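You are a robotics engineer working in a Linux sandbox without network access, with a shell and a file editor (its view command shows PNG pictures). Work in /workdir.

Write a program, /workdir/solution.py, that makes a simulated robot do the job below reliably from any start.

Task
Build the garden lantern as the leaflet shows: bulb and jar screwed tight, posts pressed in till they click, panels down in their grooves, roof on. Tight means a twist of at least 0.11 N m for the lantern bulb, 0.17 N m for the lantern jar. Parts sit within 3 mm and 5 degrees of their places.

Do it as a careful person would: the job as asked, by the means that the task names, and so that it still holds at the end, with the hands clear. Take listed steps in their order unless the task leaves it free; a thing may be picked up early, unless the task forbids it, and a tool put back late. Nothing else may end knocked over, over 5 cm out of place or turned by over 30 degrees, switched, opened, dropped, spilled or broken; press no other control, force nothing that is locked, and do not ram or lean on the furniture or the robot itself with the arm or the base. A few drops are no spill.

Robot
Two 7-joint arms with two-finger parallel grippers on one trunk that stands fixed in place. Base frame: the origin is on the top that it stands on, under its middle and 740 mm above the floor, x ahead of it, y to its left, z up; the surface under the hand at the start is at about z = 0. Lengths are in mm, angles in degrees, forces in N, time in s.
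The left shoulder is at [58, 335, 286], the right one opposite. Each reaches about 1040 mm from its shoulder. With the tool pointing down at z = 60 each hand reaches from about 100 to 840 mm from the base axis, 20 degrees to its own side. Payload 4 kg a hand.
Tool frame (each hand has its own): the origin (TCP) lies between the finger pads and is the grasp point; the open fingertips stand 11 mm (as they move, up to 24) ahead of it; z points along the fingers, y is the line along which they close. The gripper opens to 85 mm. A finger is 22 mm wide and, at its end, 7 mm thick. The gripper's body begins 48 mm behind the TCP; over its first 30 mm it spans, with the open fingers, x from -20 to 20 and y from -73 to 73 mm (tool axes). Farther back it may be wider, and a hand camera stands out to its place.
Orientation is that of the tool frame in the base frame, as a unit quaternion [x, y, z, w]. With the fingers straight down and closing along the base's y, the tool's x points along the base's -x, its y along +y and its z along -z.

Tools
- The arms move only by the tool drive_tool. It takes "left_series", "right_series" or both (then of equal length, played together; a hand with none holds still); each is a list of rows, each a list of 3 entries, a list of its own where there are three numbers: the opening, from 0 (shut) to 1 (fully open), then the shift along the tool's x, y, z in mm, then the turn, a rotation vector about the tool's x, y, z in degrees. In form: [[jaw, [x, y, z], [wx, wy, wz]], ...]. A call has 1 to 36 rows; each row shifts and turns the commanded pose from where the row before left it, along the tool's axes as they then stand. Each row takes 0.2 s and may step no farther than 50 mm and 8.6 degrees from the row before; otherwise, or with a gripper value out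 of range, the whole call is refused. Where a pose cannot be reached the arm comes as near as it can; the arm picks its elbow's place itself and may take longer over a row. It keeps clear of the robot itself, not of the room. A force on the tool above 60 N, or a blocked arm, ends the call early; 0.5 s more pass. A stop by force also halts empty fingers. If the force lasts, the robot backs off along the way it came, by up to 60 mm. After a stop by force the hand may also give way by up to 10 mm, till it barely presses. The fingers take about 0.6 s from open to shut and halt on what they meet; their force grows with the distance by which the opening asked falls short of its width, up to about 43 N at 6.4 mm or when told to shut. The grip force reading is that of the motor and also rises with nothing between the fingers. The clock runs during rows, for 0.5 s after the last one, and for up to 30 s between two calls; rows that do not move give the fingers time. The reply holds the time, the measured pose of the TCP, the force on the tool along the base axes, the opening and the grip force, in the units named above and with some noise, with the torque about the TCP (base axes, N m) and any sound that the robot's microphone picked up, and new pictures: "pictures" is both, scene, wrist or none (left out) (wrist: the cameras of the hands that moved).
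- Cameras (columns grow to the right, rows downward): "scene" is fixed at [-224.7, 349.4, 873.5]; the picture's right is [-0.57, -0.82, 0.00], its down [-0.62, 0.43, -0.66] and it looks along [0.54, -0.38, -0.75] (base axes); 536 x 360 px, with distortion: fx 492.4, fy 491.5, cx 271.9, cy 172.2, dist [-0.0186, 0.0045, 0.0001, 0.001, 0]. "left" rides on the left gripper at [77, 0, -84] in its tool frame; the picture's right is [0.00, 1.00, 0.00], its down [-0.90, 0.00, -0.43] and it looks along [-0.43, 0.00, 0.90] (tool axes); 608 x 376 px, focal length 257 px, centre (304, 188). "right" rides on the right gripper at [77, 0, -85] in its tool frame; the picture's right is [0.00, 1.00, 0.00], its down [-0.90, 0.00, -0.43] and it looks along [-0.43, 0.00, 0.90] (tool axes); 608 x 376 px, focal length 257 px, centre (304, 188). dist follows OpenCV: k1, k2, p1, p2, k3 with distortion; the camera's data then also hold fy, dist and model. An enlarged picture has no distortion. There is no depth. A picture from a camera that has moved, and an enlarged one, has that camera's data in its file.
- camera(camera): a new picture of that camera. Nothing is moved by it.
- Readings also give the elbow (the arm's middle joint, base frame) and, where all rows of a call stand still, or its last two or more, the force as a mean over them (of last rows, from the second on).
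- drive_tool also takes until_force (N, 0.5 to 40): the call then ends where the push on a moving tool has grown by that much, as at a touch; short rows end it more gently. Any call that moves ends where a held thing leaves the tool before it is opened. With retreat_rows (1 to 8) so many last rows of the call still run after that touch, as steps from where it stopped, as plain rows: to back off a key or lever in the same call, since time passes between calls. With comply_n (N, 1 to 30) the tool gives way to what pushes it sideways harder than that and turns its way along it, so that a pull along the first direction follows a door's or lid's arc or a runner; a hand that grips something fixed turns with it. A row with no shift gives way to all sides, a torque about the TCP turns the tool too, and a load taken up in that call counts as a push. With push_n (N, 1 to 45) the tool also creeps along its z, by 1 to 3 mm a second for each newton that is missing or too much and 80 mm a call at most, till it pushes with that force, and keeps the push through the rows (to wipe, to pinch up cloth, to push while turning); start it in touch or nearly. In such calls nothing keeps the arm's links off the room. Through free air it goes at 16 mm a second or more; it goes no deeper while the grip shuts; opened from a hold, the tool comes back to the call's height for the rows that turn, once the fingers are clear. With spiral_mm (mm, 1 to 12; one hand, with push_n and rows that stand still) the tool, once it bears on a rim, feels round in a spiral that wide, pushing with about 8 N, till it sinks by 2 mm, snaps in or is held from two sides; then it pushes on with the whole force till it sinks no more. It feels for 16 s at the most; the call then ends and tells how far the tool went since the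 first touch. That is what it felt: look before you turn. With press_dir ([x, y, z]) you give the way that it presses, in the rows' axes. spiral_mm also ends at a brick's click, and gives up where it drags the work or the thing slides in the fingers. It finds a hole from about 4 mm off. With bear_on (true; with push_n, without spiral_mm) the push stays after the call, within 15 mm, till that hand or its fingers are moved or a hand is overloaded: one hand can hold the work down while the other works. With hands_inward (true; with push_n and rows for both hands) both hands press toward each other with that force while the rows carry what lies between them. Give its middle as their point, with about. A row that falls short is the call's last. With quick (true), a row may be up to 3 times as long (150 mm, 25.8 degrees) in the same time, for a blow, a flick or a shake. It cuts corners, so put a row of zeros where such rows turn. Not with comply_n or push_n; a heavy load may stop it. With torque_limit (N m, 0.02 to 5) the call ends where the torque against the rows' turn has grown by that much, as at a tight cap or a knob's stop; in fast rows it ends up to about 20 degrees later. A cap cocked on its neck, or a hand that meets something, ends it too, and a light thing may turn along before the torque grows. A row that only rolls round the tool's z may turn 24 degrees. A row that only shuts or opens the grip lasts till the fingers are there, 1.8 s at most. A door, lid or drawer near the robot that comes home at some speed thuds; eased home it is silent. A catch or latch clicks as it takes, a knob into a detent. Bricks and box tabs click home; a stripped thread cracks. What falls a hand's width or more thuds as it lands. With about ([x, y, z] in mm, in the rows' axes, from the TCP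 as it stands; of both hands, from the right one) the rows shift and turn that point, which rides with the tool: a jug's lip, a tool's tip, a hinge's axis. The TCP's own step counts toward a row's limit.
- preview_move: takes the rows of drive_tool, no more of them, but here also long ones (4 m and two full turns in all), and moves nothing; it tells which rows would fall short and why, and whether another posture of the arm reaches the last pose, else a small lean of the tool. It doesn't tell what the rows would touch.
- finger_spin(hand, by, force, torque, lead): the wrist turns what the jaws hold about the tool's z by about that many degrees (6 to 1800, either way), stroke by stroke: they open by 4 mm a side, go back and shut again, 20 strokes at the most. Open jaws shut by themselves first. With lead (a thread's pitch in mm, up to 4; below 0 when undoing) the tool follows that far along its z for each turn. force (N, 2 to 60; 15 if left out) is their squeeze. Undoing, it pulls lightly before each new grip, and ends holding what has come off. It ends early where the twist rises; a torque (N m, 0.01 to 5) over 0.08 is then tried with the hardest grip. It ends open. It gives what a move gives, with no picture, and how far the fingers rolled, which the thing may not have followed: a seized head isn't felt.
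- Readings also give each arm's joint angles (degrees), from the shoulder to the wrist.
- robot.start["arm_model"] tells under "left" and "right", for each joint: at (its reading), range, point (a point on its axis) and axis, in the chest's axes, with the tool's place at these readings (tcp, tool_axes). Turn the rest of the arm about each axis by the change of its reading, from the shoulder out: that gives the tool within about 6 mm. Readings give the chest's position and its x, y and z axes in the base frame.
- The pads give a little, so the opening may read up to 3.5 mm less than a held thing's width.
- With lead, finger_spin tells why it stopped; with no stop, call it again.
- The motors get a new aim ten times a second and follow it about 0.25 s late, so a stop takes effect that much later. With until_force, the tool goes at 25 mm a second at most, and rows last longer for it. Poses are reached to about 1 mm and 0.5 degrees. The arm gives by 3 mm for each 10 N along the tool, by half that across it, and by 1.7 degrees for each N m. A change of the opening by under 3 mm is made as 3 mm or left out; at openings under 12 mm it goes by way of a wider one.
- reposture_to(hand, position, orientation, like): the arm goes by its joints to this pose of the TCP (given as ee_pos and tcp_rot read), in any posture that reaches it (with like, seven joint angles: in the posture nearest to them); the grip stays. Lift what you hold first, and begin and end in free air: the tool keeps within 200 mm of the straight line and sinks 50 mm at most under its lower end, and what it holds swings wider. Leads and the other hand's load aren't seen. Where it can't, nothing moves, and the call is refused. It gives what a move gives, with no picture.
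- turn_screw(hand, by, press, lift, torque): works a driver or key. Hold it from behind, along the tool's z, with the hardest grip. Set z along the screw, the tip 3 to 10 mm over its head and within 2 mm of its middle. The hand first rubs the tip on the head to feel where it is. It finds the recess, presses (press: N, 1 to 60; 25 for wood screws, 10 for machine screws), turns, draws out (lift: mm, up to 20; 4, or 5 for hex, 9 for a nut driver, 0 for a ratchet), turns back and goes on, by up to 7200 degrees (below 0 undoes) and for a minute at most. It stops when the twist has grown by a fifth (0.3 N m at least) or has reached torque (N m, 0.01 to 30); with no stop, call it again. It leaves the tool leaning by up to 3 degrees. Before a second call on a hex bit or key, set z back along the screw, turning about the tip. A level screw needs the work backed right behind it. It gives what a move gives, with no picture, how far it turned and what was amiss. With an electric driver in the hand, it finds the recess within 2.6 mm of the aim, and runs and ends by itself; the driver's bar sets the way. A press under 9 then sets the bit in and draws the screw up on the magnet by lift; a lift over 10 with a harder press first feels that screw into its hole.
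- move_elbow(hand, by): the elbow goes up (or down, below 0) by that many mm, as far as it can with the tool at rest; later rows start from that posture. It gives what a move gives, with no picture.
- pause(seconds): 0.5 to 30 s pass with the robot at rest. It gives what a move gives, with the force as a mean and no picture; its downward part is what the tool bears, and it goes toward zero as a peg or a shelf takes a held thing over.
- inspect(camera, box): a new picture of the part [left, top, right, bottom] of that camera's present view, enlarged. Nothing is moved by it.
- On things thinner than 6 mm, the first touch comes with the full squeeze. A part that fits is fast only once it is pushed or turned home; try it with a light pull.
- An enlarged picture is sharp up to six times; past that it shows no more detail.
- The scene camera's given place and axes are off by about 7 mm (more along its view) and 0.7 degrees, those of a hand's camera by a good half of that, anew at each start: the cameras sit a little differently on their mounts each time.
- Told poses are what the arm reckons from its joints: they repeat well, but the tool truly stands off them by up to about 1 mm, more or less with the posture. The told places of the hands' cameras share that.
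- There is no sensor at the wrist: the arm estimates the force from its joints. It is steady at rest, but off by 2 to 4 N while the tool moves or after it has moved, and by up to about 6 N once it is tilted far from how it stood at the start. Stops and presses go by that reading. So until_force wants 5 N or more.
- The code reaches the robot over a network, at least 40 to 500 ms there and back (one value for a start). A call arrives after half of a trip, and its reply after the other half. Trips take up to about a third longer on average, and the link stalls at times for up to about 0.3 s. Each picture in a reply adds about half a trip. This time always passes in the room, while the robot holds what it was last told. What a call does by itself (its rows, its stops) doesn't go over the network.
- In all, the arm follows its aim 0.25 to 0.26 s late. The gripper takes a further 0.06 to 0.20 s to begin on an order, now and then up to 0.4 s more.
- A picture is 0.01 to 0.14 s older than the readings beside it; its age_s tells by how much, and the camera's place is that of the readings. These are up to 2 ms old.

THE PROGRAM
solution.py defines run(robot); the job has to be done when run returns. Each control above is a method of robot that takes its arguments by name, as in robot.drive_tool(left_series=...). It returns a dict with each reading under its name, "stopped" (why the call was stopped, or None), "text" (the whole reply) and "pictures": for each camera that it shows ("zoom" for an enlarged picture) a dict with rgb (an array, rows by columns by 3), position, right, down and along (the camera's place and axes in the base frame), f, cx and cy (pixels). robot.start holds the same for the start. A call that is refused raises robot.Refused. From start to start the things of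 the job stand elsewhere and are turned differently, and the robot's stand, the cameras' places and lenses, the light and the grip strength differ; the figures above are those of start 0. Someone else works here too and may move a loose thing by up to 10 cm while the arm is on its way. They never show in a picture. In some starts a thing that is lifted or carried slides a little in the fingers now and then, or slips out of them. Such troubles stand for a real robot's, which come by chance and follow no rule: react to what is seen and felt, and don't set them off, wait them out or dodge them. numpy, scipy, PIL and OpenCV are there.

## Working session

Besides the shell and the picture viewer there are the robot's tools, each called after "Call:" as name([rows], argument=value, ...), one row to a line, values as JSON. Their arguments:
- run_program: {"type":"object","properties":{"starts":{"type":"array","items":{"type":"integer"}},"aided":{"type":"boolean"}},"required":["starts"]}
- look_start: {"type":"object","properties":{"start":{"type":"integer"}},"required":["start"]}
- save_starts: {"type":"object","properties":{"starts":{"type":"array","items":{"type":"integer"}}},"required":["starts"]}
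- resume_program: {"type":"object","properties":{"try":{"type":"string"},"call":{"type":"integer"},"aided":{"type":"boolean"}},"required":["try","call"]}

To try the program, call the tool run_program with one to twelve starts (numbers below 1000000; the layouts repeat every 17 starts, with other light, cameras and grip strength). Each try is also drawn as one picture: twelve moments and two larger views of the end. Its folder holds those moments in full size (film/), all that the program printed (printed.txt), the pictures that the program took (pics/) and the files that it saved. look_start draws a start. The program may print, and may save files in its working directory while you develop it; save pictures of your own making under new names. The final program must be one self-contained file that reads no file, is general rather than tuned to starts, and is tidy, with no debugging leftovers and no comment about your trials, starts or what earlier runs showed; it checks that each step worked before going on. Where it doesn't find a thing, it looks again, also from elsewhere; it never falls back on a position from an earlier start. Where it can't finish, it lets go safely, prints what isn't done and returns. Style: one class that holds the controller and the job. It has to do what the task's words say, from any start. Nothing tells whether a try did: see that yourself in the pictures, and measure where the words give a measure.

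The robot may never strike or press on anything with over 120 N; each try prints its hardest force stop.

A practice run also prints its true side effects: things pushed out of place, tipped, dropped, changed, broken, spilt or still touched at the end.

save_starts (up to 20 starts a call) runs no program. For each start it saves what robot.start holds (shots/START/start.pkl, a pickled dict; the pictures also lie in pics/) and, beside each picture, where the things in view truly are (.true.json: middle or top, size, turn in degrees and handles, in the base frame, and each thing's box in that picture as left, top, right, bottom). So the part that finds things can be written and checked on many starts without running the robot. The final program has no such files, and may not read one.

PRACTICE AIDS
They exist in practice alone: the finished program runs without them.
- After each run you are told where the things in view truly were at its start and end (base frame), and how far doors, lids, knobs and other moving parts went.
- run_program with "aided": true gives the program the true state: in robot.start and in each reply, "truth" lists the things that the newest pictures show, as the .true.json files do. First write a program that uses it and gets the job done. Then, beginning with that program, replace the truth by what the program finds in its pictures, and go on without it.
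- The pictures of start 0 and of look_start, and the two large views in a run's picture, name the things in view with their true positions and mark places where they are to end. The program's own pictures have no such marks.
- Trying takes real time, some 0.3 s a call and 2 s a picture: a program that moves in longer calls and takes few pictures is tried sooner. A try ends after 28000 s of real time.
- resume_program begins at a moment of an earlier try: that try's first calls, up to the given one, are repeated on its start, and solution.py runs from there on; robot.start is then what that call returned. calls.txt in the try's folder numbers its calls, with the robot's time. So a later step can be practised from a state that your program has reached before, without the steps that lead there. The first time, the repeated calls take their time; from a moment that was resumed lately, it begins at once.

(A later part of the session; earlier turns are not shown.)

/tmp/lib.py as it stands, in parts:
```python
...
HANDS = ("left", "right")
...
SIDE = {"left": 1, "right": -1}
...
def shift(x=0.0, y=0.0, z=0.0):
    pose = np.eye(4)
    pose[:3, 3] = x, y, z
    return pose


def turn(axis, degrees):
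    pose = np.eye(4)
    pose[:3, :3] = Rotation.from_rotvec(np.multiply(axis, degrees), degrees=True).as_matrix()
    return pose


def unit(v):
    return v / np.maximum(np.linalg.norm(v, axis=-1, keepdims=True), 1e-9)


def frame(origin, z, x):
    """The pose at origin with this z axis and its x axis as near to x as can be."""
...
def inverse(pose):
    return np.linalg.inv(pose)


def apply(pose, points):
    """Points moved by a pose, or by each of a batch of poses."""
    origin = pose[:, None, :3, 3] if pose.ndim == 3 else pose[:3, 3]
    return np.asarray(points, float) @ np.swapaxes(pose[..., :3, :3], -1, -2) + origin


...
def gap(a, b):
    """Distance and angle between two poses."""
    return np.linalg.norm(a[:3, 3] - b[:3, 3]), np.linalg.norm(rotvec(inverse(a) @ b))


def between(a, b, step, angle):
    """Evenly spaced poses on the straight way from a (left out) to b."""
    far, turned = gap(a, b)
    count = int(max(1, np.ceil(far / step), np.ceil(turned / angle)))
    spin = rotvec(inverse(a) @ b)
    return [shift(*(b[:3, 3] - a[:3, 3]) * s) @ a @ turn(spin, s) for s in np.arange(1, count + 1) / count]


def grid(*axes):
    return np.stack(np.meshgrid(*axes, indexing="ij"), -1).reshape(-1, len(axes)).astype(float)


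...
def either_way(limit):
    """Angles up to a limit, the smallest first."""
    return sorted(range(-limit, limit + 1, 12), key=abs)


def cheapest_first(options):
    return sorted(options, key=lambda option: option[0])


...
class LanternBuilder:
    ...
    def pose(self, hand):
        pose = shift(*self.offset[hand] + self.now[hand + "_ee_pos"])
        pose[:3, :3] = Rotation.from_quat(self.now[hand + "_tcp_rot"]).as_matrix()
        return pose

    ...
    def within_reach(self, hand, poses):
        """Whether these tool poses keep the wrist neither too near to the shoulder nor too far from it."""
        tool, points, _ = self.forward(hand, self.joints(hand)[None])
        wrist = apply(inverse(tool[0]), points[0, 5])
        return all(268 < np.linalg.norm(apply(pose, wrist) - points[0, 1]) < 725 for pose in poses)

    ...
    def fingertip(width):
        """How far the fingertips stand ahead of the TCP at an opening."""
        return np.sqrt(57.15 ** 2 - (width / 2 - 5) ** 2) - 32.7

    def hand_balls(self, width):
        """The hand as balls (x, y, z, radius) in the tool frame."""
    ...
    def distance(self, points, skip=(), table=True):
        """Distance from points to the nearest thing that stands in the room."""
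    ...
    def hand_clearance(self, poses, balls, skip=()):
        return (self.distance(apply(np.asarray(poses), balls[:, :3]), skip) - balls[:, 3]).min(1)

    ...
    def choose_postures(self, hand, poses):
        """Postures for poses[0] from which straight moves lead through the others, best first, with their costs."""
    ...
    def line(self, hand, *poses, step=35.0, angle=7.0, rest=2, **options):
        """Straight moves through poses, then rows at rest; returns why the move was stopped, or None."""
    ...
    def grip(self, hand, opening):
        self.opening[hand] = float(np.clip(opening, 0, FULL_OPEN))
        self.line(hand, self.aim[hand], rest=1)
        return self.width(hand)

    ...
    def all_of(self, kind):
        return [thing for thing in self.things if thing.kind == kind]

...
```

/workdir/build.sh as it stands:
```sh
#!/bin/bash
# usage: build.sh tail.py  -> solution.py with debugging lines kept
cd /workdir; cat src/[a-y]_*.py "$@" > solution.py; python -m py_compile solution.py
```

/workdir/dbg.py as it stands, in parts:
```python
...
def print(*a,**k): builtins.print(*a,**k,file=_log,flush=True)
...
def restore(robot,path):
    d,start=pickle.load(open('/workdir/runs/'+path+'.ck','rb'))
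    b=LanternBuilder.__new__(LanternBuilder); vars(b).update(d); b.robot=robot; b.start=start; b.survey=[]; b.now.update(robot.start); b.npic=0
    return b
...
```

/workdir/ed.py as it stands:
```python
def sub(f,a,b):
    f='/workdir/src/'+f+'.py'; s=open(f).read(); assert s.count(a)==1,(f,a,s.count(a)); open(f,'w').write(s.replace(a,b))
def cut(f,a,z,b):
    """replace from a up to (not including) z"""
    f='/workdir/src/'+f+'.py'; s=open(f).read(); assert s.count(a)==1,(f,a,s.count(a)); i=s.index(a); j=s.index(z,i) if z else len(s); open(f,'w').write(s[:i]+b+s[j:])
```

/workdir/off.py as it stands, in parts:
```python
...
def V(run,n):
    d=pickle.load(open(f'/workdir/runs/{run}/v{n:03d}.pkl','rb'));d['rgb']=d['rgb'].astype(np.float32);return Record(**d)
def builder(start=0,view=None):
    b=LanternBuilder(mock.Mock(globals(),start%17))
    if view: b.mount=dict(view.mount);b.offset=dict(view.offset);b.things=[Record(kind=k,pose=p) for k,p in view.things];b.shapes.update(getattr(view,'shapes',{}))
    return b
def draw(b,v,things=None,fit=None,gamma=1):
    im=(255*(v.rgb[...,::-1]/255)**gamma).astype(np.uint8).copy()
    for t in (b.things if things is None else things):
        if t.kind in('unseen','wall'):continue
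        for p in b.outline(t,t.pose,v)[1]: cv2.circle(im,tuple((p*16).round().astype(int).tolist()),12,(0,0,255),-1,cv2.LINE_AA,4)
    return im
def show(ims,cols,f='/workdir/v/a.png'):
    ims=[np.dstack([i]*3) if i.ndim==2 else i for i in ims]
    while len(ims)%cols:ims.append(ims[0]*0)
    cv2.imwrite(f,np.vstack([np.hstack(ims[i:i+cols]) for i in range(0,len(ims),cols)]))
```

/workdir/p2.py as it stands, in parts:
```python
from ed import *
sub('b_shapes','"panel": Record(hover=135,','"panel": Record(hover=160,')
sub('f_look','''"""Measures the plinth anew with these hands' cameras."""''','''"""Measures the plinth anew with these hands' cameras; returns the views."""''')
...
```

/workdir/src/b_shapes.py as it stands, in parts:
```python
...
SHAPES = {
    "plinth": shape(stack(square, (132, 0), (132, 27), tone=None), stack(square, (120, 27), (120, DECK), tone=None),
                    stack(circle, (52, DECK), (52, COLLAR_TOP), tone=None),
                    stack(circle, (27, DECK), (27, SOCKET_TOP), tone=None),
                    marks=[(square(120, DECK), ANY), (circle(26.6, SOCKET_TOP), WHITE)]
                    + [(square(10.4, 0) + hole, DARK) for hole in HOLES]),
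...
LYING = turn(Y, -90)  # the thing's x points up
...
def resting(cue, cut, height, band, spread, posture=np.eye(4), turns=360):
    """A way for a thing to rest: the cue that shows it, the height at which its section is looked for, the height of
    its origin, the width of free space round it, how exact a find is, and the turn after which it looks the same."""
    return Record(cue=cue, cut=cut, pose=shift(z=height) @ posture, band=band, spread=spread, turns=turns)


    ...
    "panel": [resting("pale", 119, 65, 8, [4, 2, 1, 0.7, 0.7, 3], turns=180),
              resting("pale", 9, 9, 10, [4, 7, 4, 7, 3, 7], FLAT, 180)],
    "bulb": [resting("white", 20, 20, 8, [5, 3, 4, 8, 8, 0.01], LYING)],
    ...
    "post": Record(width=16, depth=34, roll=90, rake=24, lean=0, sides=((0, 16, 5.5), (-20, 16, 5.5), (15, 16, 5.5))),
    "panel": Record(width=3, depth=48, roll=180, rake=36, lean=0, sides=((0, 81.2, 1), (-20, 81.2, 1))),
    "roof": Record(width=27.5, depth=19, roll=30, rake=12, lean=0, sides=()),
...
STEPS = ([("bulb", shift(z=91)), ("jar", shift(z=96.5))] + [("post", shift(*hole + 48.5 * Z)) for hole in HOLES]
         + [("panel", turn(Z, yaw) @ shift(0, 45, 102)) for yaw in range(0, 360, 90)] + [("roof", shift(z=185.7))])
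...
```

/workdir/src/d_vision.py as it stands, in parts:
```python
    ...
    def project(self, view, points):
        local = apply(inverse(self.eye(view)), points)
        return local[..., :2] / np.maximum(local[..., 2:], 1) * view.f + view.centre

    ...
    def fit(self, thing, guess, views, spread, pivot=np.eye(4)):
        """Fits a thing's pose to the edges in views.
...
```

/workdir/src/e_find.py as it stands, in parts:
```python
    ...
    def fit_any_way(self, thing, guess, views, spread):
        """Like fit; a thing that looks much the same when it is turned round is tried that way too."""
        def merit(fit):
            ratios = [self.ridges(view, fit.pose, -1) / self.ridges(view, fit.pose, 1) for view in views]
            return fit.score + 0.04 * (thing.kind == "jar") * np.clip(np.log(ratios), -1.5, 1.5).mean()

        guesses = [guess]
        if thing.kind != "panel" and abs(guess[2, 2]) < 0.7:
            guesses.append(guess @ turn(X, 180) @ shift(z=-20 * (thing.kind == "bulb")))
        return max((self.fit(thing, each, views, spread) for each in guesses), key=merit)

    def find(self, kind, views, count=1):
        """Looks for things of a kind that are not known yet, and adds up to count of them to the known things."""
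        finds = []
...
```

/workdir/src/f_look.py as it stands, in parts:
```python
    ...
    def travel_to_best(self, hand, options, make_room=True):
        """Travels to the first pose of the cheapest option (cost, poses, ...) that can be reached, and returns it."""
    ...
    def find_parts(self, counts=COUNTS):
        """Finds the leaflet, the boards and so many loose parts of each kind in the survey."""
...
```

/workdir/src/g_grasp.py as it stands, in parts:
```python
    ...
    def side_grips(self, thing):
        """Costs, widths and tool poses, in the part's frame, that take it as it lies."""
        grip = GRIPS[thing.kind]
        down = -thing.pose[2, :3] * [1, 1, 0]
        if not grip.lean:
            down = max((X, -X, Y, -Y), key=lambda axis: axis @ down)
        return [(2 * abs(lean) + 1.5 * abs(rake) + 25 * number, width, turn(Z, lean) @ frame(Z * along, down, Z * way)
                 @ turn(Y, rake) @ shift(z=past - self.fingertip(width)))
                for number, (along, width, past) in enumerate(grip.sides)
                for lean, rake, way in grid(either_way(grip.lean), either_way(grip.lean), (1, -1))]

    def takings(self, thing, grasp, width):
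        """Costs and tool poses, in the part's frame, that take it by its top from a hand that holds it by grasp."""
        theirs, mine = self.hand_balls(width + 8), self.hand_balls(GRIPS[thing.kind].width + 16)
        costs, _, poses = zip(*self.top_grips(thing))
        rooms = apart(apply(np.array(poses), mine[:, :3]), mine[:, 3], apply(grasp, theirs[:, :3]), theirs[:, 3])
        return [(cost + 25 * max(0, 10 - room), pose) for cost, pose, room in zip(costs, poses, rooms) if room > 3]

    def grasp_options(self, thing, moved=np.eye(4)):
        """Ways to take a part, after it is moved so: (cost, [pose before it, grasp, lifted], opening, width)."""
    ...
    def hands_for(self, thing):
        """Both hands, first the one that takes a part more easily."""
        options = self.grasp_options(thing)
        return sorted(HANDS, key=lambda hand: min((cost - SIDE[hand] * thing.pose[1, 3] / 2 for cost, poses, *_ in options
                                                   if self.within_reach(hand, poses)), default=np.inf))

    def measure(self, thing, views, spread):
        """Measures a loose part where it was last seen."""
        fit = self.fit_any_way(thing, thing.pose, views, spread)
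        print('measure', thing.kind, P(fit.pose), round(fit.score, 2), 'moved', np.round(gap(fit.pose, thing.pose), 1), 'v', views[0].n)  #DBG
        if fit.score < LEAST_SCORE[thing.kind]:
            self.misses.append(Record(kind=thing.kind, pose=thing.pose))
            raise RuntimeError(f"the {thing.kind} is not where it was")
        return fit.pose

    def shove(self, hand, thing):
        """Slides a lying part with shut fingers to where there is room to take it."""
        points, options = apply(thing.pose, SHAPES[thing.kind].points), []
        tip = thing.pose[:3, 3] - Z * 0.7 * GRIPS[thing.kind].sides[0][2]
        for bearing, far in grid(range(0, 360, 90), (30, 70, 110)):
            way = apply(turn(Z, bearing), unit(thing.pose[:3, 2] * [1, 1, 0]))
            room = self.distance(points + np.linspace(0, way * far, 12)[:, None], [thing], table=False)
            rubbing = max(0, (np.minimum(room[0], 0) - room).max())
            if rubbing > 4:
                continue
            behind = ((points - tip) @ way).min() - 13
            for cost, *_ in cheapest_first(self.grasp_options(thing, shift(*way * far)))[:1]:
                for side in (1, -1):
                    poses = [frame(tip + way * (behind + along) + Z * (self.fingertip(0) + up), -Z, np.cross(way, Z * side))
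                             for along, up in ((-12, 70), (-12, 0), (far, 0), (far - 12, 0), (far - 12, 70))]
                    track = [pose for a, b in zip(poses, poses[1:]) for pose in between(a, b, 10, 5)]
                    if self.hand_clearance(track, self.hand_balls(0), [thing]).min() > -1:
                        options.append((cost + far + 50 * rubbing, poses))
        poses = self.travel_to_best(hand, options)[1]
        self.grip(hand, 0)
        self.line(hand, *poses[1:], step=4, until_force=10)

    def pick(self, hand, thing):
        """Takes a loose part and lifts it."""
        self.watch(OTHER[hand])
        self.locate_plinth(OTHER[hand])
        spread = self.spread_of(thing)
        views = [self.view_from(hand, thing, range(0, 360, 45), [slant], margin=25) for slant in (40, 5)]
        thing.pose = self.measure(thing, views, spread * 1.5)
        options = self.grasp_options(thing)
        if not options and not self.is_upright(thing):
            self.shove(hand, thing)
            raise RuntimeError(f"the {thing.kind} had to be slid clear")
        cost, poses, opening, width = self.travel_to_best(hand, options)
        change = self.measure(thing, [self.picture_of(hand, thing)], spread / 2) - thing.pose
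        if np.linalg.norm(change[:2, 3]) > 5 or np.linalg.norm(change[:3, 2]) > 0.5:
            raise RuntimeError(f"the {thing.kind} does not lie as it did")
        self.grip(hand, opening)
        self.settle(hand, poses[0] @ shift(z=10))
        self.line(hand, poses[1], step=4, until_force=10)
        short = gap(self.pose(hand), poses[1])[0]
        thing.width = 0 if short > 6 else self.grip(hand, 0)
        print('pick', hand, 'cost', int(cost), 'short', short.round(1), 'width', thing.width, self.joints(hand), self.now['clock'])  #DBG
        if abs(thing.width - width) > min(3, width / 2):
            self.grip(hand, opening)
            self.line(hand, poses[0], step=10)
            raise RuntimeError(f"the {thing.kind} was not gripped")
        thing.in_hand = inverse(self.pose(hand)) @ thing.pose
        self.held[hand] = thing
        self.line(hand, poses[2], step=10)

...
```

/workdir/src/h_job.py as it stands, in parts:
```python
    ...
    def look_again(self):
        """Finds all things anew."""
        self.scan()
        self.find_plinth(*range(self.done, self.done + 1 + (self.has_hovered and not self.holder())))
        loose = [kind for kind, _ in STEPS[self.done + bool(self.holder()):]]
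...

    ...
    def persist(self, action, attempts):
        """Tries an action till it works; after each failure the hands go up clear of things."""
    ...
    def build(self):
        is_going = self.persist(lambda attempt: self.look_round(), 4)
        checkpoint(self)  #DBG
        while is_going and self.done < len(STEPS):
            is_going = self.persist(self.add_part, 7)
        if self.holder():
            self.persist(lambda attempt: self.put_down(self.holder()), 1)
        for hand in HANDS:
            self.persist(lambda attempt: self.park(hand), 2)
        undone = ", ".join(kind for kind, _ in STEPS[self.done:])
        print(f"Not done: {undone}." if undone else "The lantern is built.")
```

Call:
run_program(starts=[0,1,3,5,4,6], aided=true)

```text
start 0: the program ran to its end; ended at 644 s after 354 calls; force stops 0; side effects: none; picture: runs/031_start0/film.png
truly, at the start (base frame, mm): lantern plinth middle [330.0, -36.0, 40.0], turned 95.0 degrees; pierced panel middle [241.0, 244.0, 65.0], turned -95.0 degrees; pierced panel middle [301.0, 239.0, 65.0], turned -95.0 degrees; pierced panel middle [361.0, 234.0, 65.0], turned -95.0 degrees; pierced panel middle [420.0, 229.0, 65.0], turned -95.0 degrees; lantern roof middle [423.0, -386.0, 44.0], turned -106.0 degrees; lantern bulb middle [191.0, 93.0, 25.0], turned -166.0 degrees; lantern jar middle [336.0, 131.0, 35.0], turned 51.0 degrees; grooved post middle [218.0, -244.0, 77.0], turned -88.0 degrees; grooved post middle [220.0, -298.0, 77.0], turned -88.0 degrees; grooved post middle [222.0, -352.0, 77.0], turned -88.0 degrees; grooved post middle [224.0, -406.0, 77.0], turned -88.0 degrees; lantern leaflet middle [601.0, -68.0, 133.0], turned -91.0 degrees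; panel board middle [327.0, 192.0, 16.0], turned -95.0 degrees; post board middle [316.0, -322.0, 14.0], turned -88.0 degrees
truly, at the end (base frame, mm): lantern plinth middle [330.0, -36.0, 40.0], turned 95.0 degrees; pierced panel middle [433.0, 65.0, 17.0], turned 75.0 degrees; pierced panel middle [164.0, 218.0, 8.0], turned -172.0 degrees; pierced panel middle [179.0, -209.0, 17.0], turned 143.0 degrees; pierced panel middle [466.0, 111.0, 12.0], turned -180.0 degrees; lantern roof middle [381.0, -180.0, 48.0], turned 170.0 degrees; lantern bulb middle [189.0, 98.0, 25.0], turned -166.0 degrees; lantern jar middle [335.0, 131.0, 35.0], turned 51.0 degrees; grooved post middle [378.0, -77.0, 95.0], turned -85.0 degrees; grooved post middle [289.0, -85.0, 95.0], turned -84.0 degrees; grooved post middle [281.0, 5.0, 95.0], turned -84.0 degrees; grooved post middle [371.0, 12.0, 95.0], turned 95.0 degrees; lantern leaflet middle [601.0, -68.0, 133.0], turned -91.0 degrees; panel board middle [326.0, 192.0, 16.0], turned -95.0 degrees

start 1: the program ran to its end; ended at 822 s after 373 calls; force stops 0; side effects: none; picture: runs/031_start1/film.png
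truly, at the start (base frame, mm): lantern plinth middle [388.0, -64.0, 40.0], turned 99.0 degrees; pierced panel middle [248.0, 255.0, 65.0], turned -87.0 degrees; pierced panel middle [308.0, 258.0, 65.0], turned -87.0 degrees; pierced panel middle [368.0, 261.0, 65.0], turned -87.0 degrees; pierced panel middle [428.0, 265.0, 65.0], turned -87.0 degrees; lantern roof middle [368.0, -330.0, 45.0], turned 7.0 degrees; lantern bulb middle [298.0, 105.0, 25.0], turned -38.0 degrees; lantern jar middle [319.0, 45.0, 26.0], turned 39.0 degrees; grooved post middle [242.0, -218.0, 77.0], turned -96.0 degrees; grooved post middle [236.0, -272.0, 77.0], turned -96.0 degrees; grooved post middle [230.0, -325.0, 77.0], turned -96.0 degrees; grooved post middle [224.0, -379.0, 77.0], turned -96.0 degrees; lantern leaflet middle [613.0, -74.0, 133.0], turned -89.0 degrees; post board middle [328.0, -309.0, 14.0], turned -96.0 degrees; panel board middle [340.0, 215.0, 16.0], turned -87.0 degrees
truly, at the end (base frame, mm): lantern plinth middle [388.0, -64.0, 40.0], turned 99.0 degrees; pierced panel middle [381.0, -20.0, 102.0], turned -171.0 degrees; pierced panel middle [315.0, 283.0, 33.0], turned 0.0 degrees; pierced panel middle [97.0, 116.0, 2.0], turned 54.0 degrees; pierced panel middle [485.0, -8.0, 17.0], turned 9.0 degrees; lantern roof middle [369.0, -273.0, 45.0], turned 38.0 degrees; lantern bulb middle [298.0, 106.0, 25.0], turned -40.0 degrees; lantern jar middle [320.0, 46.0, 25.0], turned 39.0 degrees; grooved post middle [440.0, -101.0, 95.0], turned -80.0 degrees; grooved post middle [351.0, -116.0, 95.0], turned -81.0 degrees; grooved post middle [336.0, -27.0, 95.0], turned -80.0 degrees; grooved post middle [425.0, -12.0, 95.0], turned 100.0 degrees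; lantern leaflet middle [613.0, -74.0, 133.0], turned -89.0 degrees; panel board middle [340.0, 215.0, 16.0], turned -87.0 degrees

start 3: the program ran to its end; ended at 702 s after 368 calls; force stops 0; side effects: none; picture: runs/031_start3/film.png
truly, at the start (base frame, mm): lantern plinth middle [307.0, -39.0, 40.0], turned -93.0 degrees; pierced panel middle [258.0, 318.0, 65.0], turned -106.0 degrees; pierced panel middle [315.0, 301.0, 65.0], turned -106.0 degrees; pierced panel middle [373.0, 285.0, 65.0], turned -106.0 degrees; pierced panel middle [431.0, 269.0, 65.0], turned -106.0 degrees; lantern roof middle [352.0, -352.0, 45.0], turned -15.0 degrees; lantern bulb middle [301.0, 159.0, 25.0], turned -14.0 degrees; lantern jar middle [411.0, 139.0, 35.0], turned 43.0 degrees; grooved post middle [203.0, -214.0, 77.0], turned -84.0 degrees; grooved post middle [209.0, -267.0, 77.0], turned -84.0 degrees; grooved post middle [215.0, -321.0, 77.0], turned -84.0 degrees; grooved post middle [220.0, -375.0, 77.0], turned -84.0 degrees; lantern leaflet middle [606.0, -58.0, 133.0], turned -91.0 degrees; panel board middle [332.0, 250.0, 16.0], turned -106.0 degrees; post board middle [306.0, -284.0, 14.0], turned -84.0 degrees
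truly, at the end (base frame, mm): lantern plinth middle [308.0, -39.0, 40.0], turned -93.0 degrees; pierced panel middle [168.0, 111.0, 2.0], turned -131.0 degrees; pierced panel middle [204.0, 79.0, 5.0], turned -46.0 degrees; pierced panel middle [435.0, -169.0, 10.0], turned -139.0 degrees; pierced panel middle [515.0, 342.0, 7.0], turned -103.0 degrees; lantern roof middle [386.0, -286.0, 42.0], turned 43.0 degrees; lantern bulb middle [303.0, 163.0, 25.0], turned -14.0 degrees; lantern jar middle [411.0, 139.0, 35.0], turned 43.0 degrees; grooved post middle [355.0, 4.0, 95.0], turned 177.0 degrees; grooved post middle [350.0, -86.0, 95.0], turned 177.0 degrees; grooved post middle [260.0, -81.0, 95.0], turned -93.0 degrees; grooved post middle [265.0, 9.0, 95.0], turned 87.0 degrees; lantern leaflet middle [606.0, -58.0, 133.0], turned -91.0 degrees; panel board middle [332.0, 250.0, 16.0], turned -106.0 degrees; post board middle [306.0, -284.0, 14.0], turned -84.0 degrees

start 5: the program ran to its end; ended at 799 s after 371 calls; force stops 0; side effects: none; picture: runs/031_start5/film.png
truly, at the start (base frame, mm): lantern plinth middle [370.0, -70.0, 40.0], turned -74.0 degrees; pierced panel middle [252.0, 301.0, 65.0], turned -96.0 degrees; pierced panel middle [311.0, 295.0, 65.0], turned -96.0 degrees; pierced panel middle [371.0, 289.0, 65.0], turned -96.0 degrees; pierced panel middle [431.0, 283.0, 65.0], turned -96.0 degrees; lantern roof middle [380.0, -373.0, 45.0], turned 173.0 degrees; lantern bulb middle [444.0, 155.0, 25.0], turned 143.0 degrees; lantern jar middle [305.0, 160.0, 35.0], turned 106.0 degrees; grooved post middle [224.0, -242.0, 77.0], turned -95.0 degrees; grooved post middle [219.0, -296.0, 77.0], turned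 -95.0 degrees; grooved post middle [214.0, -350.0, 77.0], turned -95.0 degrees; grooved post middle [209.0, -404.0, 77.0], turned -95.0 degrees; panel board middle [337.0, 247.0, 16.0], turned -96.0 degrees; lantern leaflet middle [616.0, -36.0, 133.0], turned -91.0 degrees; post board middle [311.0, -332.0, 14.0], turned -95.0 degrees
truly, at the end (base frame, mm): lantern plinth middle [370.0, -70.0, 40.0], turned -74.0 degrees; pierced panel middle [358.0, -27.0, 102.0], turned 16.0 degrees; pierced panel middle [505.0, 120.0, 21.0], turned -1.0 degrees; pierced panel middle [123.0, 81.0, 41.0], turned 95.0 degrees; pierced panel middle [385.0, -186.0, 7.0], turned -64.0 degrees; lantern roof middle [365.0, -273.0, 46.0], turned -100.0 degrees; lantern bulb middle [446.0, 159.0, 25.0], turned 143.0 degrees; lantern jar middle [304.0, 160.0, 35.0], turned 106.0 degrees; grooved post middle [426.0, -101.0, 95.0], turned -74.0 degrees; grooved post middle [339.0, -126.0, 95.0], turned -74.0 degrees; grooved post middle [315.0, -39.0, 95.0], turned -74.0 degrees; grooved post middle [401.0, -15.0, 95.0], turned 106.0 degrees; lantern leaflet middle [616.0, -36.0, 133.0], turned -91.0 degrees; panel board middle [337.0, 247.0, 16.0], turned -96.0 degrees

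start 4: the program crashed; ended at 224 s after 97 calls; force stops 0; side effects: gl post3 is still touched; picture: runs/031_start4/film.png
truly, at the start (base frame, mm): lantern plinth middle [298.0, 92.0, 40.0], turned -120.0 degrees; pierced panel middle [228.0, 373.0, 65.0], turned -83.0 degrees; pierced panel middle [287.0, 381.0, 65.0], turned -83.0 degrees; pierced panel middle [347.0, 389.0, 65.0], turned -83.0 degrees; pierced panel middle [406.0, 397.0, 65.0], turned -83.0 degrees; lantern roof middle [375.0, -140.0, 45.0], turned 48.0 degrees; lantern bulb middle [474.0, 226.0, 15.0], turned -38.0 degrees; lantern jar middle [371.0, 276.0, 57.0], turned -83.0 degrees; grooved post middle [239.0, -126.0, 77.0], turned -94.0 degrees; grooved post middle [236.0, -180.0, 77.0], turned -94.0 degrees; grooved post middle [232.0, -234.0, 77.0], turned -94.0 degrees; grooved post middle [229.0, -288.0, 77.0], turned -94.0 degrees; lantern leaflet middle [608.0, 51.0, 133.0], turned -88.0 degrees; post board middle [329.0, -213.0, 14.0], turned -94.0 degrees; panel board middle [323.0, 340.0, 16.0], turned -83.0 degrees
truly, at the end (base frame, mm): lantern plinth middle [298.0, 92.0, 40.0], turned -121.0 degrees; pierced panel middle [228.0, 373.0, 65.0], turned -83.0 degrees; pierced panel middle [287.0, 381.0, 65.0], turned -83.0 degrees; pierced panel middle [347.0, 389.0, 65.0], turned -83.0 degrees; pierced panel middle [406.0, 397.0, 65.0], turned -83.0 degrees; lantern roof middle [375.0, -140.0, 45.0], turned 48.0 degrees; lantern bulb middle [474.0, 226.0, 15.0], turned -38.0 degrees; lantern jar middle [371.0, 276.0, 57.0], turned -83.0 degrees; grooved post middle [239.0, -126.0, 77.0], turned -94.0 degrees; grooved post middle [236.0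, -180.0, 77.0], turned -94.0 degrees; grooved post middle [232.0, -234.0, 77.0], turned -94.0 degrees; grooved post middle [228.0, -288.0, 216.0], turned -93.0 degrees; post board middle [329.0, -213.0, 14.0], turned -94.0 degrees; panel board middle [323.0, 340.0, 16.0], turned -83.0 degrees
Traceback (most recent call last):
  File "solution.py", line 1445, in run
    for s,(k,seat) in zip((.15,.45,.75,1),STEPS[2:]): drop(b,k,seat,s,rng)
                                                      ~~~~^^^^^^^^^^^^^^^^
  File "solution.py", line 1440, in drop
    b.travel_to_best(h,[(rng.uniform(0,200),[c@turn(Z,y)@turn(rng.normal(size=3),3)@inverse(c)@p]) for y in range(0,360,40)])
    ~~~~~~~~~~~~~~~~^^^^^^^^^^^^^^^^^^^^^^^^^^^^^^^^^^^^^^^^^^^^^^^^^^^^^^^^^^^^^^^^^^^^^^^^^^^^^^^^^^^^^^^^^^^^^^^^^^^^^^^^^
  File "solution.py", line 894, in travel_to_best
    return self.travel_to_best(hand, options, make_room=False)
           ~~~~~~~~~~~~~~~~~~~^^^^^^^^^^^^^^^^^^^^^^^^^^^^^^^^
  File "solution.py", line 895, in travel_to_best
    raise RuntimeError(f"the {hand} hand finds no way to where it should go")
RuntimeError: the right hand finds no way to where it should go

start 6: the program crashed; ended at 230 s after 96 calls; force stops 0; side effects: gl post3 is still touched; picture: runs/031_start6/film.png
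truly, at the start (base frame, mm): lantern plinth middle [292.0, 51.0, 40.0], turned -46.0 degrees; pierced panel middle [248.0, 375.0, 65.0], turned -88.0 degrees; pierced panel middle [308.0, 378.0, 65.0], turned -88.0 degrees; pierced panel middle [368.0, 380.0, 65.0], turned -88.0 degrees; pierced panel middle [428.0, 383.0, 65.0], turned -88.0 degrees; lantern roof middle [357.0, -303.0, 44.0], turned 68.0 degrees; lantern bulb middle [284.0, 289.0, 25.0], turned -118.0 degrees; lantern jar middle [409.0, 258.0, 35.0], turned -161.0 degrees; grooved post middle [208.0, -113.0, 77.0], turned -86.0 degrees; grooved post middle [212.0, -167.0, 77.0], turned -86.0 degrees; grooved post middle [215.0, -221.0, 77.0], turned -86.0 degrees; grooved post middle [219.0, -275.0, 77.0], turned -86.0 degrees; lantern leaflet middle [603.0, 29.0, 133.0], turned -91.0 degrees; panel board middle [340.0, 334.0, 16.0], turned -88.0 degrees; post board middle [308.0, -188.0, 14.0], turned -86.0 degrees
truly, at the end (base frame, mm): lantern plinth middle [292.0, 51.0, 40.0], turned -46.0 degrees; pierced panel middle [248.0, 375.0, 65.0], turned -88.0 degrees; pierced panel middle [308.0, 378.0, 65.0], turned -88.0 degrees; pierced panel middle [368.0, 380.0, 65.0], turned -88.0 degrees; pierced panel middle [428.0, 383.0, 65.0], turned -88.0 degrees; lantern roof middle [357.0, -303.0, 44.0], turned 68.0 degrees; lantern bulb middle [284.0, 289.0, 25.0], turned -118.0 degrees; lantern jar middle [409.0, 258.0, 35.0], turned -161.0 degrees; grooved post middle [208.0, -113.0, 77.0], turned -86.0 degrees; grooved post middle [212.0, -167.0, 77.0], turned -86.0 degrees; grooved post middle [215.0, -221.0, 77.0], turned -86.0 degrees; grooved post middle [219.0, -275.0, 217.0],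 turned -86.0 degrees; post board middle [308.0, -188.0, 14.0], turned -86.0 degrees; panel board middle [340.0, 334.0, 16.0], turned -88.0 degrees
Traceback (most recent call last):
  File "solution.py", line 1445, in run
    for s,(k,seat) in zip((.15,.45,.75,1),STEPS[2:]): drop(b,k,seat,s,rng)
                                                      ~~~~^^^^^^^^^^^^^^^^
  File "solution.py", line 1440, in drop
    b.travel_to_best(h,[(rng.uniform(0,200),[c@turn(Z,y)@turn(rng.normal(size=3),3)@inverse(c)@p]) for y in range(0,360,40)])
    ~~~~~~~~~~~~~~~~^^^^^^^^^^^^^^^^^^^^^^^^^^^^^^^^^^^^^^^^^^^^^^^^^^^^^^^^^^^^^^^^^^^^^^^^^^^^^^^^^^^^^^^^^^^^^^^^^^^^^^^^^
  File "solution.py", line 894, in travel_to_best
    return self.travel_to_best(hand, options, make_room=False)
           ~~~~~~~~~~~~~~~~~~~^^^^^^^^^^^^^^^^^^^^^^^^^^^^^^^^
  File "solution.py", line 895, in travel_to_best
    raise RuntimeError(f"the {hand} hand finds no way to where it should go")
RuntimeError: the right hand finds no way to where it should go
```

```bash
cd /workdir && grep -E "^T |last view|^At" runs/031*/log.txt | cut -c10-120
```

```text
start0/log.txt:last view 92
start0/log.txt:T pierced panel [433.0, 65.0, 17.0] 104
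start0/log.txt:T pierced panel [164.0, 218.0, 8.0] 92
start0/log.txt:T pierced panel [179.0, -209.0, 17.0] 90
start0/log.txt:T pierced panel [466.0, 111.0, 12.0] 90
start0/log.txt:T lantern roof [381.0, -180.0, 48.0] 3
start1/log.txt:last view 99
start1/log.txt:T pierced panel [315.0, 283.0, 33.0] 89
start1/log.txt:T pierced panel [97.0, 116.0, 2.0] 90
start1/log.txt:T pierced panel [485.0, -8.0, 17.0] 90
start1/log.txt:T lantern roof [369.0, -273.0, 45.0] 0
start3/log.txt:last view 92
start3/log.txt:T pierced panel [168.0, 111.0, 2.0] 90
start3/log.txt:T pierced panel [204.0, 79.0, 5.0] 90
start3/log.txt:T pierced panel [435.0, -169.0, 10.0] 95
start3/log.txt:T pierced panel [515.0, 342.0, 7.0] 90
start3/log.txt:T lantern roof [386.0, -286.0, 42.0] 135
start5/log.txt:last view 99
start5/log.txt:T pierced panel [123.0, 81.0, 41.0] 90
start5/log.txt:T pierced panel [385.0, -186.0, 7.0] 87
start5/log.txt:T lantern roof [365.0, -273.0, 46.0] 1
start5/log.txt:T pierced panel [505.0, 120.0, 21.0] 90
```

```bash
cd /workdir && cat > t13.py <<'E'
from off import *
import re,sys,io,contextlib
def load(r,ck='dropped'):
    d,start=pickle.load(open(f'runs/{r}/{ck}.ck','rb'));b=builder(0);vars(b).update(d);b.start=start
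    pl=b.shapes['plinth'];b.shapes=dict(SHAPES,plinth=pl)
    T=open(f'runs/{r}/log.txt').read();n=int(re.findall(r'last view (\d+)',T)[0]);b.survey=[V(r,i) for i in range(n-9,n+1)]
    return b,[(k,np.array(eval(c))) for k,c in re.findall(r'^T \w+ (\w+) (\[.*\])',T,re.M)]
if __name__=='__main__':
  ims=[]
  for s in(0,1,3,5):
    b,tr=load('031_start%d'%s);t0=time.process_time()
    with contextlib.redirect_stdout(io.StringIO()): b.find_parts(dict(roof=1,post=0,panel=10-b.done,bulb=1,jar=1))
    print(s,'dt %.0f'%(time.process_time()-t0),[t.kind[:2] for t in b.things[4:]])
    for k,c in tr:
        t=min(b.all_of(k),key=lambda t:np.linalg.norm(t.pose[:3,3]-c),default=None)
        if t:
            o=b.grasp_options(t);print('  ',k,c,'err',(t.pose[:3,3]-c).round(),t.dbg,'tilt %.0f'%np.degrees(np.arccos(abs(t.pose[2,1+(k=='roof')]))),'grips',len(o),[sum(b.within_reach(h,x[1]) and len(b.choose_postures(h,x[1])[1])>0 for x in o[:8]) for h in HANDS])
        v=min(b.survey,key=lambda v:np.linalg.norm(b.project(v,c)-[304,150]));im=draw(b,v,b.all_of(k));p=b.project(v,c)
        ims.append(cv2.getRectSubPix(im,(190,170),tuple(map(float,p))))
  show(ims,6)
E
python t13.py
```

```text
0 dt 20 ['pl', 'le', 'ro', 'bo', 'bo', 'st', 'ra', 'pa', 'pa', 'pa', 'pa', 'bu', 'ja']
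   panel [433.  65.  17.] err [-0. -0.  1.] (0.69, 0.79) tilt 15 grips 0 [0, 0]
   panel [164. 218.   8.] err [-0.  0.  1.] (0.91, 0.91) tilt 8 grips 4 [0, 1]
   panel [ 179. -209.   17.] err [  1.  -2. -18.] (0.79, 0.62) tilt 2 grips 0 [0, 0]
   panel [466. 111.  12.] err [-0. -0.  0.] (0.59, 0.79) tilt 15 grips 0 [0, 0]
   roof [ 381. -180.   48.] err [-1. -0. -1.] (0.48, 0.55) tilt 3 grips 35 [8, 8]
1 dt 17 ['pl', 'le', 'ro', 'bo', 'bo', 'ra', 'st', 'pa', 'pa', 'pa', 'bu', 'ja']
   panel [315. 283.  33.] err [  1.   0. -14.] (0.7, 0.6) tilt 17 grips 0 [0, 0]
   panel [ 97. 116.   2.] err [ 1. -1. -0.] (0.88, 0.9) tilt 1 grips 4 [0, 4]
   panel [485.  -8.  17.] err [ 1. -1. -1.] (0.59, 0.87) tilt 22 grips 0 [0, 0]
   roof [ 369. -273.   45.] err [-0.  0. -1.] (0.49, 0.71) tilt 1 grips 36 [8, 8]
3 dt 19 ['pl', 'le', 'ro', 'bo', 'bo', 'ra', 'pa', 'st', 'pa', 'pa', 'pa', 'bu', 'ja']
   panel [168. 111.   2.] err [ 36. -33.   2.] (0.78, 0.81) tilt 1 grips 4 [4, 4]
   panel [204.  79.   5.] err [ 0. -1. -1.] (0.78, 0.81) tilt 1 grips 4 [4, 4]
   panel [ 435. -169.   10.] err [ 0. -1.  0.] (0.75, 0.8) tilt 8 grips 4 [4, 4]
   panel [515. 342.   7.] err [ 1. -1.  2.] (0.86, 0.98) tilt 9 grips 4 [4, 0]
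   roof [ 386. -286.   42.] err [ 19. -34.  -1.] (0.53, 0.24) tilt 6 grips 36 [0, 8]
5 dt 17 ['pl', 'le', 'ro', 'bo', 'bo', 'ra', 'st', 'pa', 'pa', 'pa', 'bu', 'ja']
   panel [123.  81.  41.] err [357.  40. -33.] (0.52, 0.53) tilt 27 grips 0 [0, 0]
   panel [ 385. -186.    7.] err [ 0. -1.  0.] (0.64, 0.93) tilt 6 grips 0 [0, 0]
   roof [ 365. -273.   46.] err [-1.  0. -0.] (0.49, 0.69) tilt 0 grips 36 [8, 8]
   panel [505. 120.  21.] err [-25.   1. -13.] (0.52, 0.53) tilt 27 grips 0 [0, 0]
```

View /workdir/v/a.png

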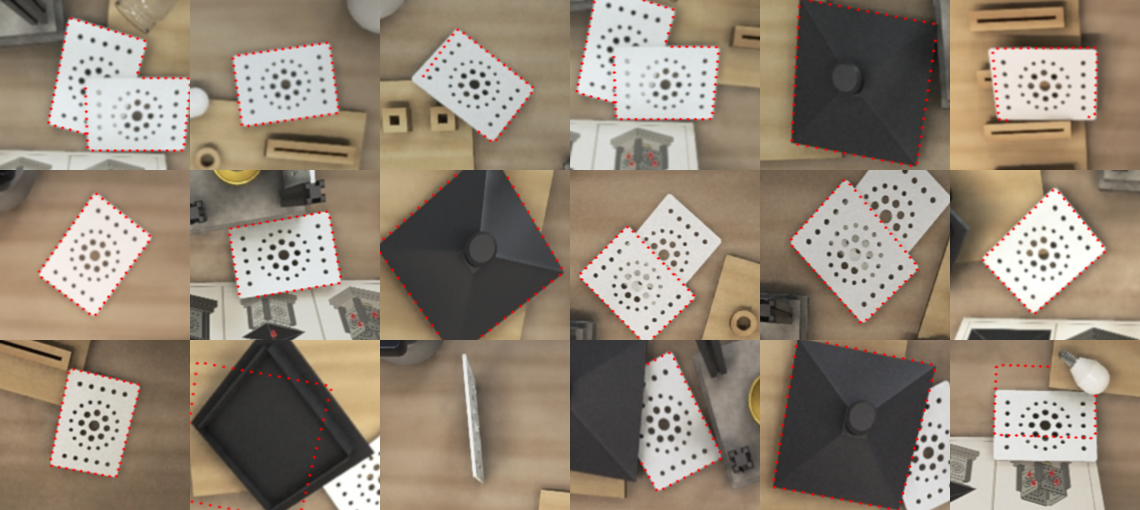

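```bash
cd /workdir && cat > p3.py <<'E'
from ed import *
cut('e_find','''        guesses = [guess]
''','        return max((self.fit(thing, each','''        guesses = [guess]
        if thing.kind != "panel" and abs(guess[2, 2]) < 0.7:
            guesses.append(guess @ turn(X, 180) @ shift(z=-20 * (thing.kind == "bulb")))
        if thing.kind in ("panel", "post") and abs(guess[2, 2]) < 0.7:
            level = unit(np.cross(guess[2, :3], Z))
            guesses += [shift(z=15) @ guess @ turn(axis, 25) for axis in (0 * Z, level, -level, Z, -Z)]
''')
sub('e_find','''"""Like fit; a thing that looks much the same when it is turned round is tried that way too."""''','''"""Like fit; a lying thing is also tried turned round, and propped up at an end or a side."""''')
sub('b_shapes','''              resting("pale", 9, 9, 10,''','''              resting("pale", 78, 41, 8, [4, 3, 4, 1, 3, 7], LYING, 180),
              resting("pale", 9, 9, 10,''')
cut('g_grasp','''        down = -thing.pose[2, :3] * [1, 1, 0]
''','    def takings','''        plumb = unit(-thing.pose[2, :3] * [1, 1, 0])
        down = plumb if grip.lean else max((X, -X, Y, -Y), key=lambda axis: axis @ plumb)
        holds = [(down, *side) for side in grip.sides]
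        if thing.kind == "panel" and abs(plumb[0]) > 0.71:  # on its edge, so by its faces
            holds = [(down, along, grip.width, -10) for along in (-35, -20)]
        elif thing.kind == "panel":  # also by its edges with the hand plumb, down to the lower edge
            holds += [(plumb, along, np.abs(plumb) @ [grip.width, width, 0], past + abs(plumb[0]) * width / 2)
                      for along, width, past in grip.sides]
        return [(2 * abs(lean) + 1.5 * abs(rake) + 25 * number, width, turn(Z, lean) @ frame(Z * along, down, Z * way)
                 @ turn(Y, rake) @ shift(z=past - self.fingertip(width)))
                for number, (down, along, width, past) in enumerate(holds)
                for lean, rake, way in grid(either_way(grip.lean), either_way(max(grip.lean, 24)), (1, -1))]

''')
sub('b_shapes','sides=((0, 81.2, 1), (-20, 81.2, 1))','sides=((0, 81.2, -0.5), (-20, 81.2, -0.5))')
sub('g_grasp','''        self.line(hand, poses[1], step=4, until_force=10)
        short = gap(self.pose(hand), poses[1])[0]
''','''        if width > 60:  # a sheet's edges: the fingers go on down to what it lies on
            self.line(hand, poses[1] @ shift(z=10), step=2, until_force=6)
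        else:
            self.line(hand, poses[1], step=4, until_force=10)
        short = (inverse(self.pose(hand)) @ poses[1])[2, 3]
''')
sub('g_grasp','''        poses = self.travel_to_best(hand, options)[1]
        self.grip(hand, 0)
        self.line(hand, *poses[1:], step=4, until_force=10)
''','''        poses = self.travel_to_best(hand, options)[1]
        self.grip(hand, 0)
        self.line(hand, *poses[1:], step=4, until_force=10)

    def drag_options(self, thing):
        """Ways to draw a lying panel toward open table: (cost, [pose over it, on it, at the end], its move)."""
        balls, options = self.hand_balls(0), []
        points = apply(thing.pose, grid((-40, -20, 0, 20, 40), [0], (-56, -28, 0, 28, 56)))
        for bearing, far in grid(range(0, 360, 30), (50, 100, 150)):
            move = apply(turn(Z, bearing), unit(thing.pose[:3, 2] * [1, 1, 0])) * far
            room = self.distance(points + np.linspace(0, move, 16)[:, None], [thing], table=False)
            end = thing.pose[:3, 3] + move
            air = self.distance(end * [1, 1, 0] + np.outer((40, 100), Z), [thing], table=False)
            cost = (60 * max(0, (np.minimum(room[0], 0) - room).max()) + far / 4 + np.hypot(end[0] - 330, end[1]) / 4
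                    - np.minimum(air, 110).sum())
            for along, roll in grid((0, -25, 25), range(0, 360, 90)):
                pose = frame(apply(thing.pose, Z * along) + Z * (self.fingertip(0) + 3), -Z, move) @ turn(Z, roll)
                poses = [shift(z=60) @ pose, pose, shift(*move) @ pose]
                if self.hand_clearance(poses + between(*poses[1:], 25, 5), balls, [thing]).min() > 0:
                    options.append((cost + abs(along), poses, move))
        return options

    def drag(self, hand, thing):
        """Draws a lying panel along under shut fingertips."""
        _, poses, move = self.travel_to_best(hand, self.drag_options(thing))
        self.grip(hand, 0)
        self.line(hand, shift(z=-12) @ poses[1], step=2, until_force=6)
        self.line(hand, shift(*move) @ self.aim[hand], step=4.5, push_n=8, until_force=20)
''')
sub('g_grasp','''            self.shove(hand, thing)
''','''            (self.drag if thing.kind == "panel" else self.shove)(hand, thing)
''')
E
python p3.py; python - <<'E'
s=open('/workdir/t13.py').read()
s=s.replace("for x in o[:8]) for h in HANDS])","for x in cheapest_first(o)[:8]) for h in HANDS],[(int(c),m.round()) for c,_,m in cheapest_first(b.drag_options(t))[:1]] if k=='panel' and not o else '')").replace("for k,c in tr:","for k,c in [x for x in tr if x[0]=='panel']:")
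open('/workdir/t13.py','w').write(s)
E
python t13.py
```

```text
0 dt 37 ['pl', 'le', 'ro', 'bo', 'bo', 'st', 'ra', 'pa', 'pa', 'pa', 'pa', 'bu', 'ja']
   panel [433.  65.  17.] err [-0. -0.  1.] (0.69, 0.79) tilt 15 grips 0 [0, 0] [(387, array([-12.,  49.,   0.]))]
   panel [164. 218.   8.] err [-0.  0.  1.] (0.91, 0.91) tilt 8 grips 18 [0, 3] 
   panel [ 179. -209.   17.] err [-1. -0. -1.] (0.79, 0.88) tilt 22 grips 4 [3, 0] 
   panel [466. 111.  12.] err [-0. -0.  1.] (0.59, 0.8) tilt 16 grips 0 [0, 0] [(-57, array([  0., -50.,   0.]))]
1 dt 31 ['pl', 'le', 'ro', 'bo', 'bo', 'ra', 'st', 'pa', 'pa', 'pa', 'bu', 'ja']
   panel [315. 283.  33.] err [ 1. -0.  0.] (0.7, 0.88) tilt 16 grips 0 [0, 0] [(-72, array([ -1., 150.,   0.]))]
   panel [ 97. 116.   2.] err [ 1. -1. -0.] (0.88, 0.9) tilt 1 grips 20 [0, 8] 
   panel [485.  -8.  17.] err [ 1. -1. -1.] (0.59, 0.87) tilt 22 grips 0 [0, 0] [(844, array([17., 47.,  0.]))]
3 dt 34 ['pl', 'le', 'ro', 'bo', 'bo', 'ra', 'pa', 'st', 'pa', 'pa', 'pa', 'bu', 'ja']
   panel [168. 111.   2.] err [ 36. -33.   2.] (0.78, 0.82) tilt 1 grips 38 [8, 8] 
   panel [204.  79.   5.] err [ 0. -1. -1.] (0.78, 0.82) tilt 1 grips 38 [8, 8] 
   panel [ 435. -169.   10.] err [ 0. -1.  0.] (0.75, 0.8) tilt 8 grips 15 [6, 8] 
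   panel [515. 342.   7.] err [ 1. -1.  2.] (0.86, 0.98) tilt 9 grips 22 [8, 0] 
5 dt 29 ['pl', 'le', 'ro', 'bo', 'bo', 'ra', 'st', 'pa', 'pa', 'pa', 'bu', 'ja']
   panel [123.  81.  41.] err [ 1. -1.  0.] (0.76, 0.87) tilt 90 grips 20 [8, 8] 
   panel [ 385. -186.    7.] err [ 0. -1.  0.] (0.64, 0.93) tilt 6 grips 0 [0, 0] [(-32, array([50., -4.,  0.]))]
   panel [505. 120.  21.] err [-25.   0. -13.] (0.52, 0.54) tilt 27 grips 0 [0, 0] [(-76, array([ -1., -50.,   0.]))]
```

```bash
cd /workdir && python - <<'E'
from ed import *
cut('g_grasp','''        return sorted(HANDS, key=lambda hand: min((cost''','    def measure(','''        costs = {hand: min((cost for cost, poses, *_ in options if self.within_reach(hand, poses)), default=1e4)
                 for hand in HANDS}
        return sorted(HANDS, key=lambda hand: costs[hand] - SIDE[hand] * thing.pose[1, 3] / 2)

''')
sub('h_job','self.persist(self.add_part, 7)','self.persist(self.add_part, 12)')
E
cat > e10.py <<'E'
def run(robot):
    import glob
    for f in glob.glob('/workdir/runs/031*/dropped.ck'):
        if abs(pickle.load(open(f,'rb'))[0]['now']['clock']-robot.start['clock'])<1: b=restore(robot,f[14:-3])
    STEPS[0]=STEPS[1]=('bulb',shift(z=0));b.has_hovered=False
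    fp=b.find_parts;b.find_parts=lambda c:fp(dict(c,bulb=1,jar=1))
    globals()['checkpoint']=lambda b:0
    b.look_again()
    while b.done<10 and b.persist(b.add_part,5): pass
E
./build.sh dbg.py e10.py; for s in 0 1 3 5; do grep pause runs/031_start$s/calls.txt | tail -1; done
cat > lg.sh <<'E'
grep -v -E "^   |^locate|^find|^seat|^pressed|^lowered" runs/$1/log.txt | sed -E "s/ z\[[^]]*\]//; s/ \[ *-?[0-9.]+ +-?[0-9.]+ +-?[0-9.]+ +-?[0-9.]+ .*\] / /; s/ p \[.*\| / /; s/'//g; s/  +/ /g" | cut -c1-130
E
```

```text
344 630.6 s pause
363 804.7 s pause
357 686.2 s pause
361 783.8 s pause
```

Call:
resume_program(try="031_start1", call=363)

```text
start 1: the program ran to its end; ended at 2366 s after 614 calls; force stops 0; side effects: none; picture: runs/032_start1/film.png
truly, at the start (base frame, mm): lantern plinth middle [388.0, -64.0, 40.0], turned 99.0 degrees; pierced panel middle [248.0, 255.0, 65.0], turned -87.0 degrees; pierced panel middle [308.0, 258.0, 65.0], turned -87.0 degrees; pierced panel middle [368.0, 261.0, 65.0], turned -87.0 degrees; pierced panel middle [428.0, 265.0, 65.0], turned -87.0 degrees; lantern roof middle [368.0, -330.0, 45.0], turned 7.0 degrees; lantern bulb middle [298.0, 105.0, 25.0], turned -38.0 degrees; lantern jar middle [319.0, 45.0, 26.0], turned 39.0 degrees; grooved post middle [242.0, -218.0, 77.0], turned -96.0 degrees; grooved post middle [236.0, -272.0, 77.0], turned -96.0 degrees; grooved post middle [230.0, -325.0, 77.0], turned -96.0 degrees; grooved post middle [224.0, -379.0, 77.0], turned -96.0 degrees; lantern leaflet middle [613.0, -74.0, 133.0], turned -89.0 degrees; post board middle [328.0, -309.0, 14.0], turned -96.0 degrees; panel board middle [340.0, 215.0, 16.0], turned -87.0 degrees
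truly, at the end (base frame, mm): lantern plinth middle [388.0, -64.0, 40.0], turned 99.0 degrees; pierced panel middle [381.0, -20.0, 102.0], turned -171.0 degrees; pierced panel middle [344.0, -71.0, 102.0], turned -81.0 degrees; pierced panel middle [395.0, -108.0, 102.0], turned 9.0 degrees; pierced panel middle [519.0, -66.0, 2.0], turned 0.0 degrees; lantern roof middle [369.0, -273.0, 45.0], turned 38.0 degrees; lantern bulb middle [298.0, 106.0, 25.0], turned -39.0 degrees; lantern jar middle [316.0, 45.0, 26.0], turned 41.0 degrees; grooved post middle [440.0, -101.0, 95.0], turned -80.0 degrees; grooved post middle [351.0, -116.0, 95.0], turned -81.0 degrees; grooved post middle [336.0, -27.0, 95.0], turned -80.0 degrees; grooved post middle [425.0, -12.0, 95.0], turned 100.0 degrees; lantern leaflet middle [654.0, -78.0, 133.0], turned -90.0 degrees; panel board middle [340.0, 215.0, 16.0], turned -87.0 degrees; post board middle [327.0, -309.0, 14.0], turned -96.0 degrees
```

Call:
resume_program(try="031_start5", call=361)

```text
start 5: the program ran to its end; ended at 1656 s after 339 calls; force stops 0; side effects: none; picture: runs/033_start5/film.png
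truly, at the start (base frame, mm): lantern plinth middle [370.0, -70.0, 40.0], turned -74.0 degrees; pierced panel middle [252.0, 301.0, 65.0], turned -96.0 degrees; pierced panel middle [311.0, 295.0, 65.0], turned -96.0 degrees; pierced panel middle [371.0, 289.0, 65.0], turned -96.0 degrees; pierced panel middle [431.0, 283.0, 65.0], turned -96.0 degrees; lantern roof middle [380.0, -373.0, 45.0], turned 173.0 degrees; lantern bulb middle [444.0, 155.0, 25.0], turned 143.0 degrees; lantern jar middle [305.0, 160.0, 35.0], turned 106.0 degrees; grooved post middle [224.0, -242.0, 77.0], turned -95.0 degrees; grooved post middle [219.0, -296.0, 77.0], turned -95.0 degrees; grooved post middle [214.0, -350.0, 77.0], turned -95.0 degrees; grooved post middle [209.0, -404.0, 77.0], turned -95.0 degrees; panel board middle [337.0, 247.0, 16.0], turned -96.0 degrees; lantern leaflet middle [616.0, -36.0, 133.0], turned -91.0 degrees; post board middle [311.0, -332.0, 14.0], turned -95.0 degrees
truly, at the end (base frame, mm): lantern plinth middle [370.0, -70.0, 40.0], turned -74.0 degrees; pierced panel middle [358.0, -27.0, 102.0], turned 16.0 degrees; pierced panel middle [506.0, 89.0, 2.0], turned -4.0 degrees; pierced panel middle [327.0, -82.0, 102.0], turned -74.0 degrees; pierced panel middle [472.0, -170.0, 2.0], turned -66.0 degrees; lantern roof middle [409.0, -262.0, 45.0], turned -121.0 degrees; lantern bulb middle [446.0, 160.0, 25.0], turned 143.0 degrees; lantern jar middle [303.0, 160.0, 35.0], turned 106.0 degrees; grooved post middle [426.0, -101.0, 95.0], turned -74.0 degrees; grooved post middle [339.0, -126.0, 95.0], turned -74.0 degrees; grooved post middle [315.0, -39.0, 95.0], turned -74.0 degrees; grooved post middle [401.0, -15.0, 95.0], turned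 106.0 degrees; lantern leaflet middle [639.0, -38.0, 133.0], turned -93.0 degrees; panel board middle [335.0, 247.0, 16.0], turned -96.0 degrees; post board middle [311.0, -332.0, 14.0], turned -95.0 degrees
```

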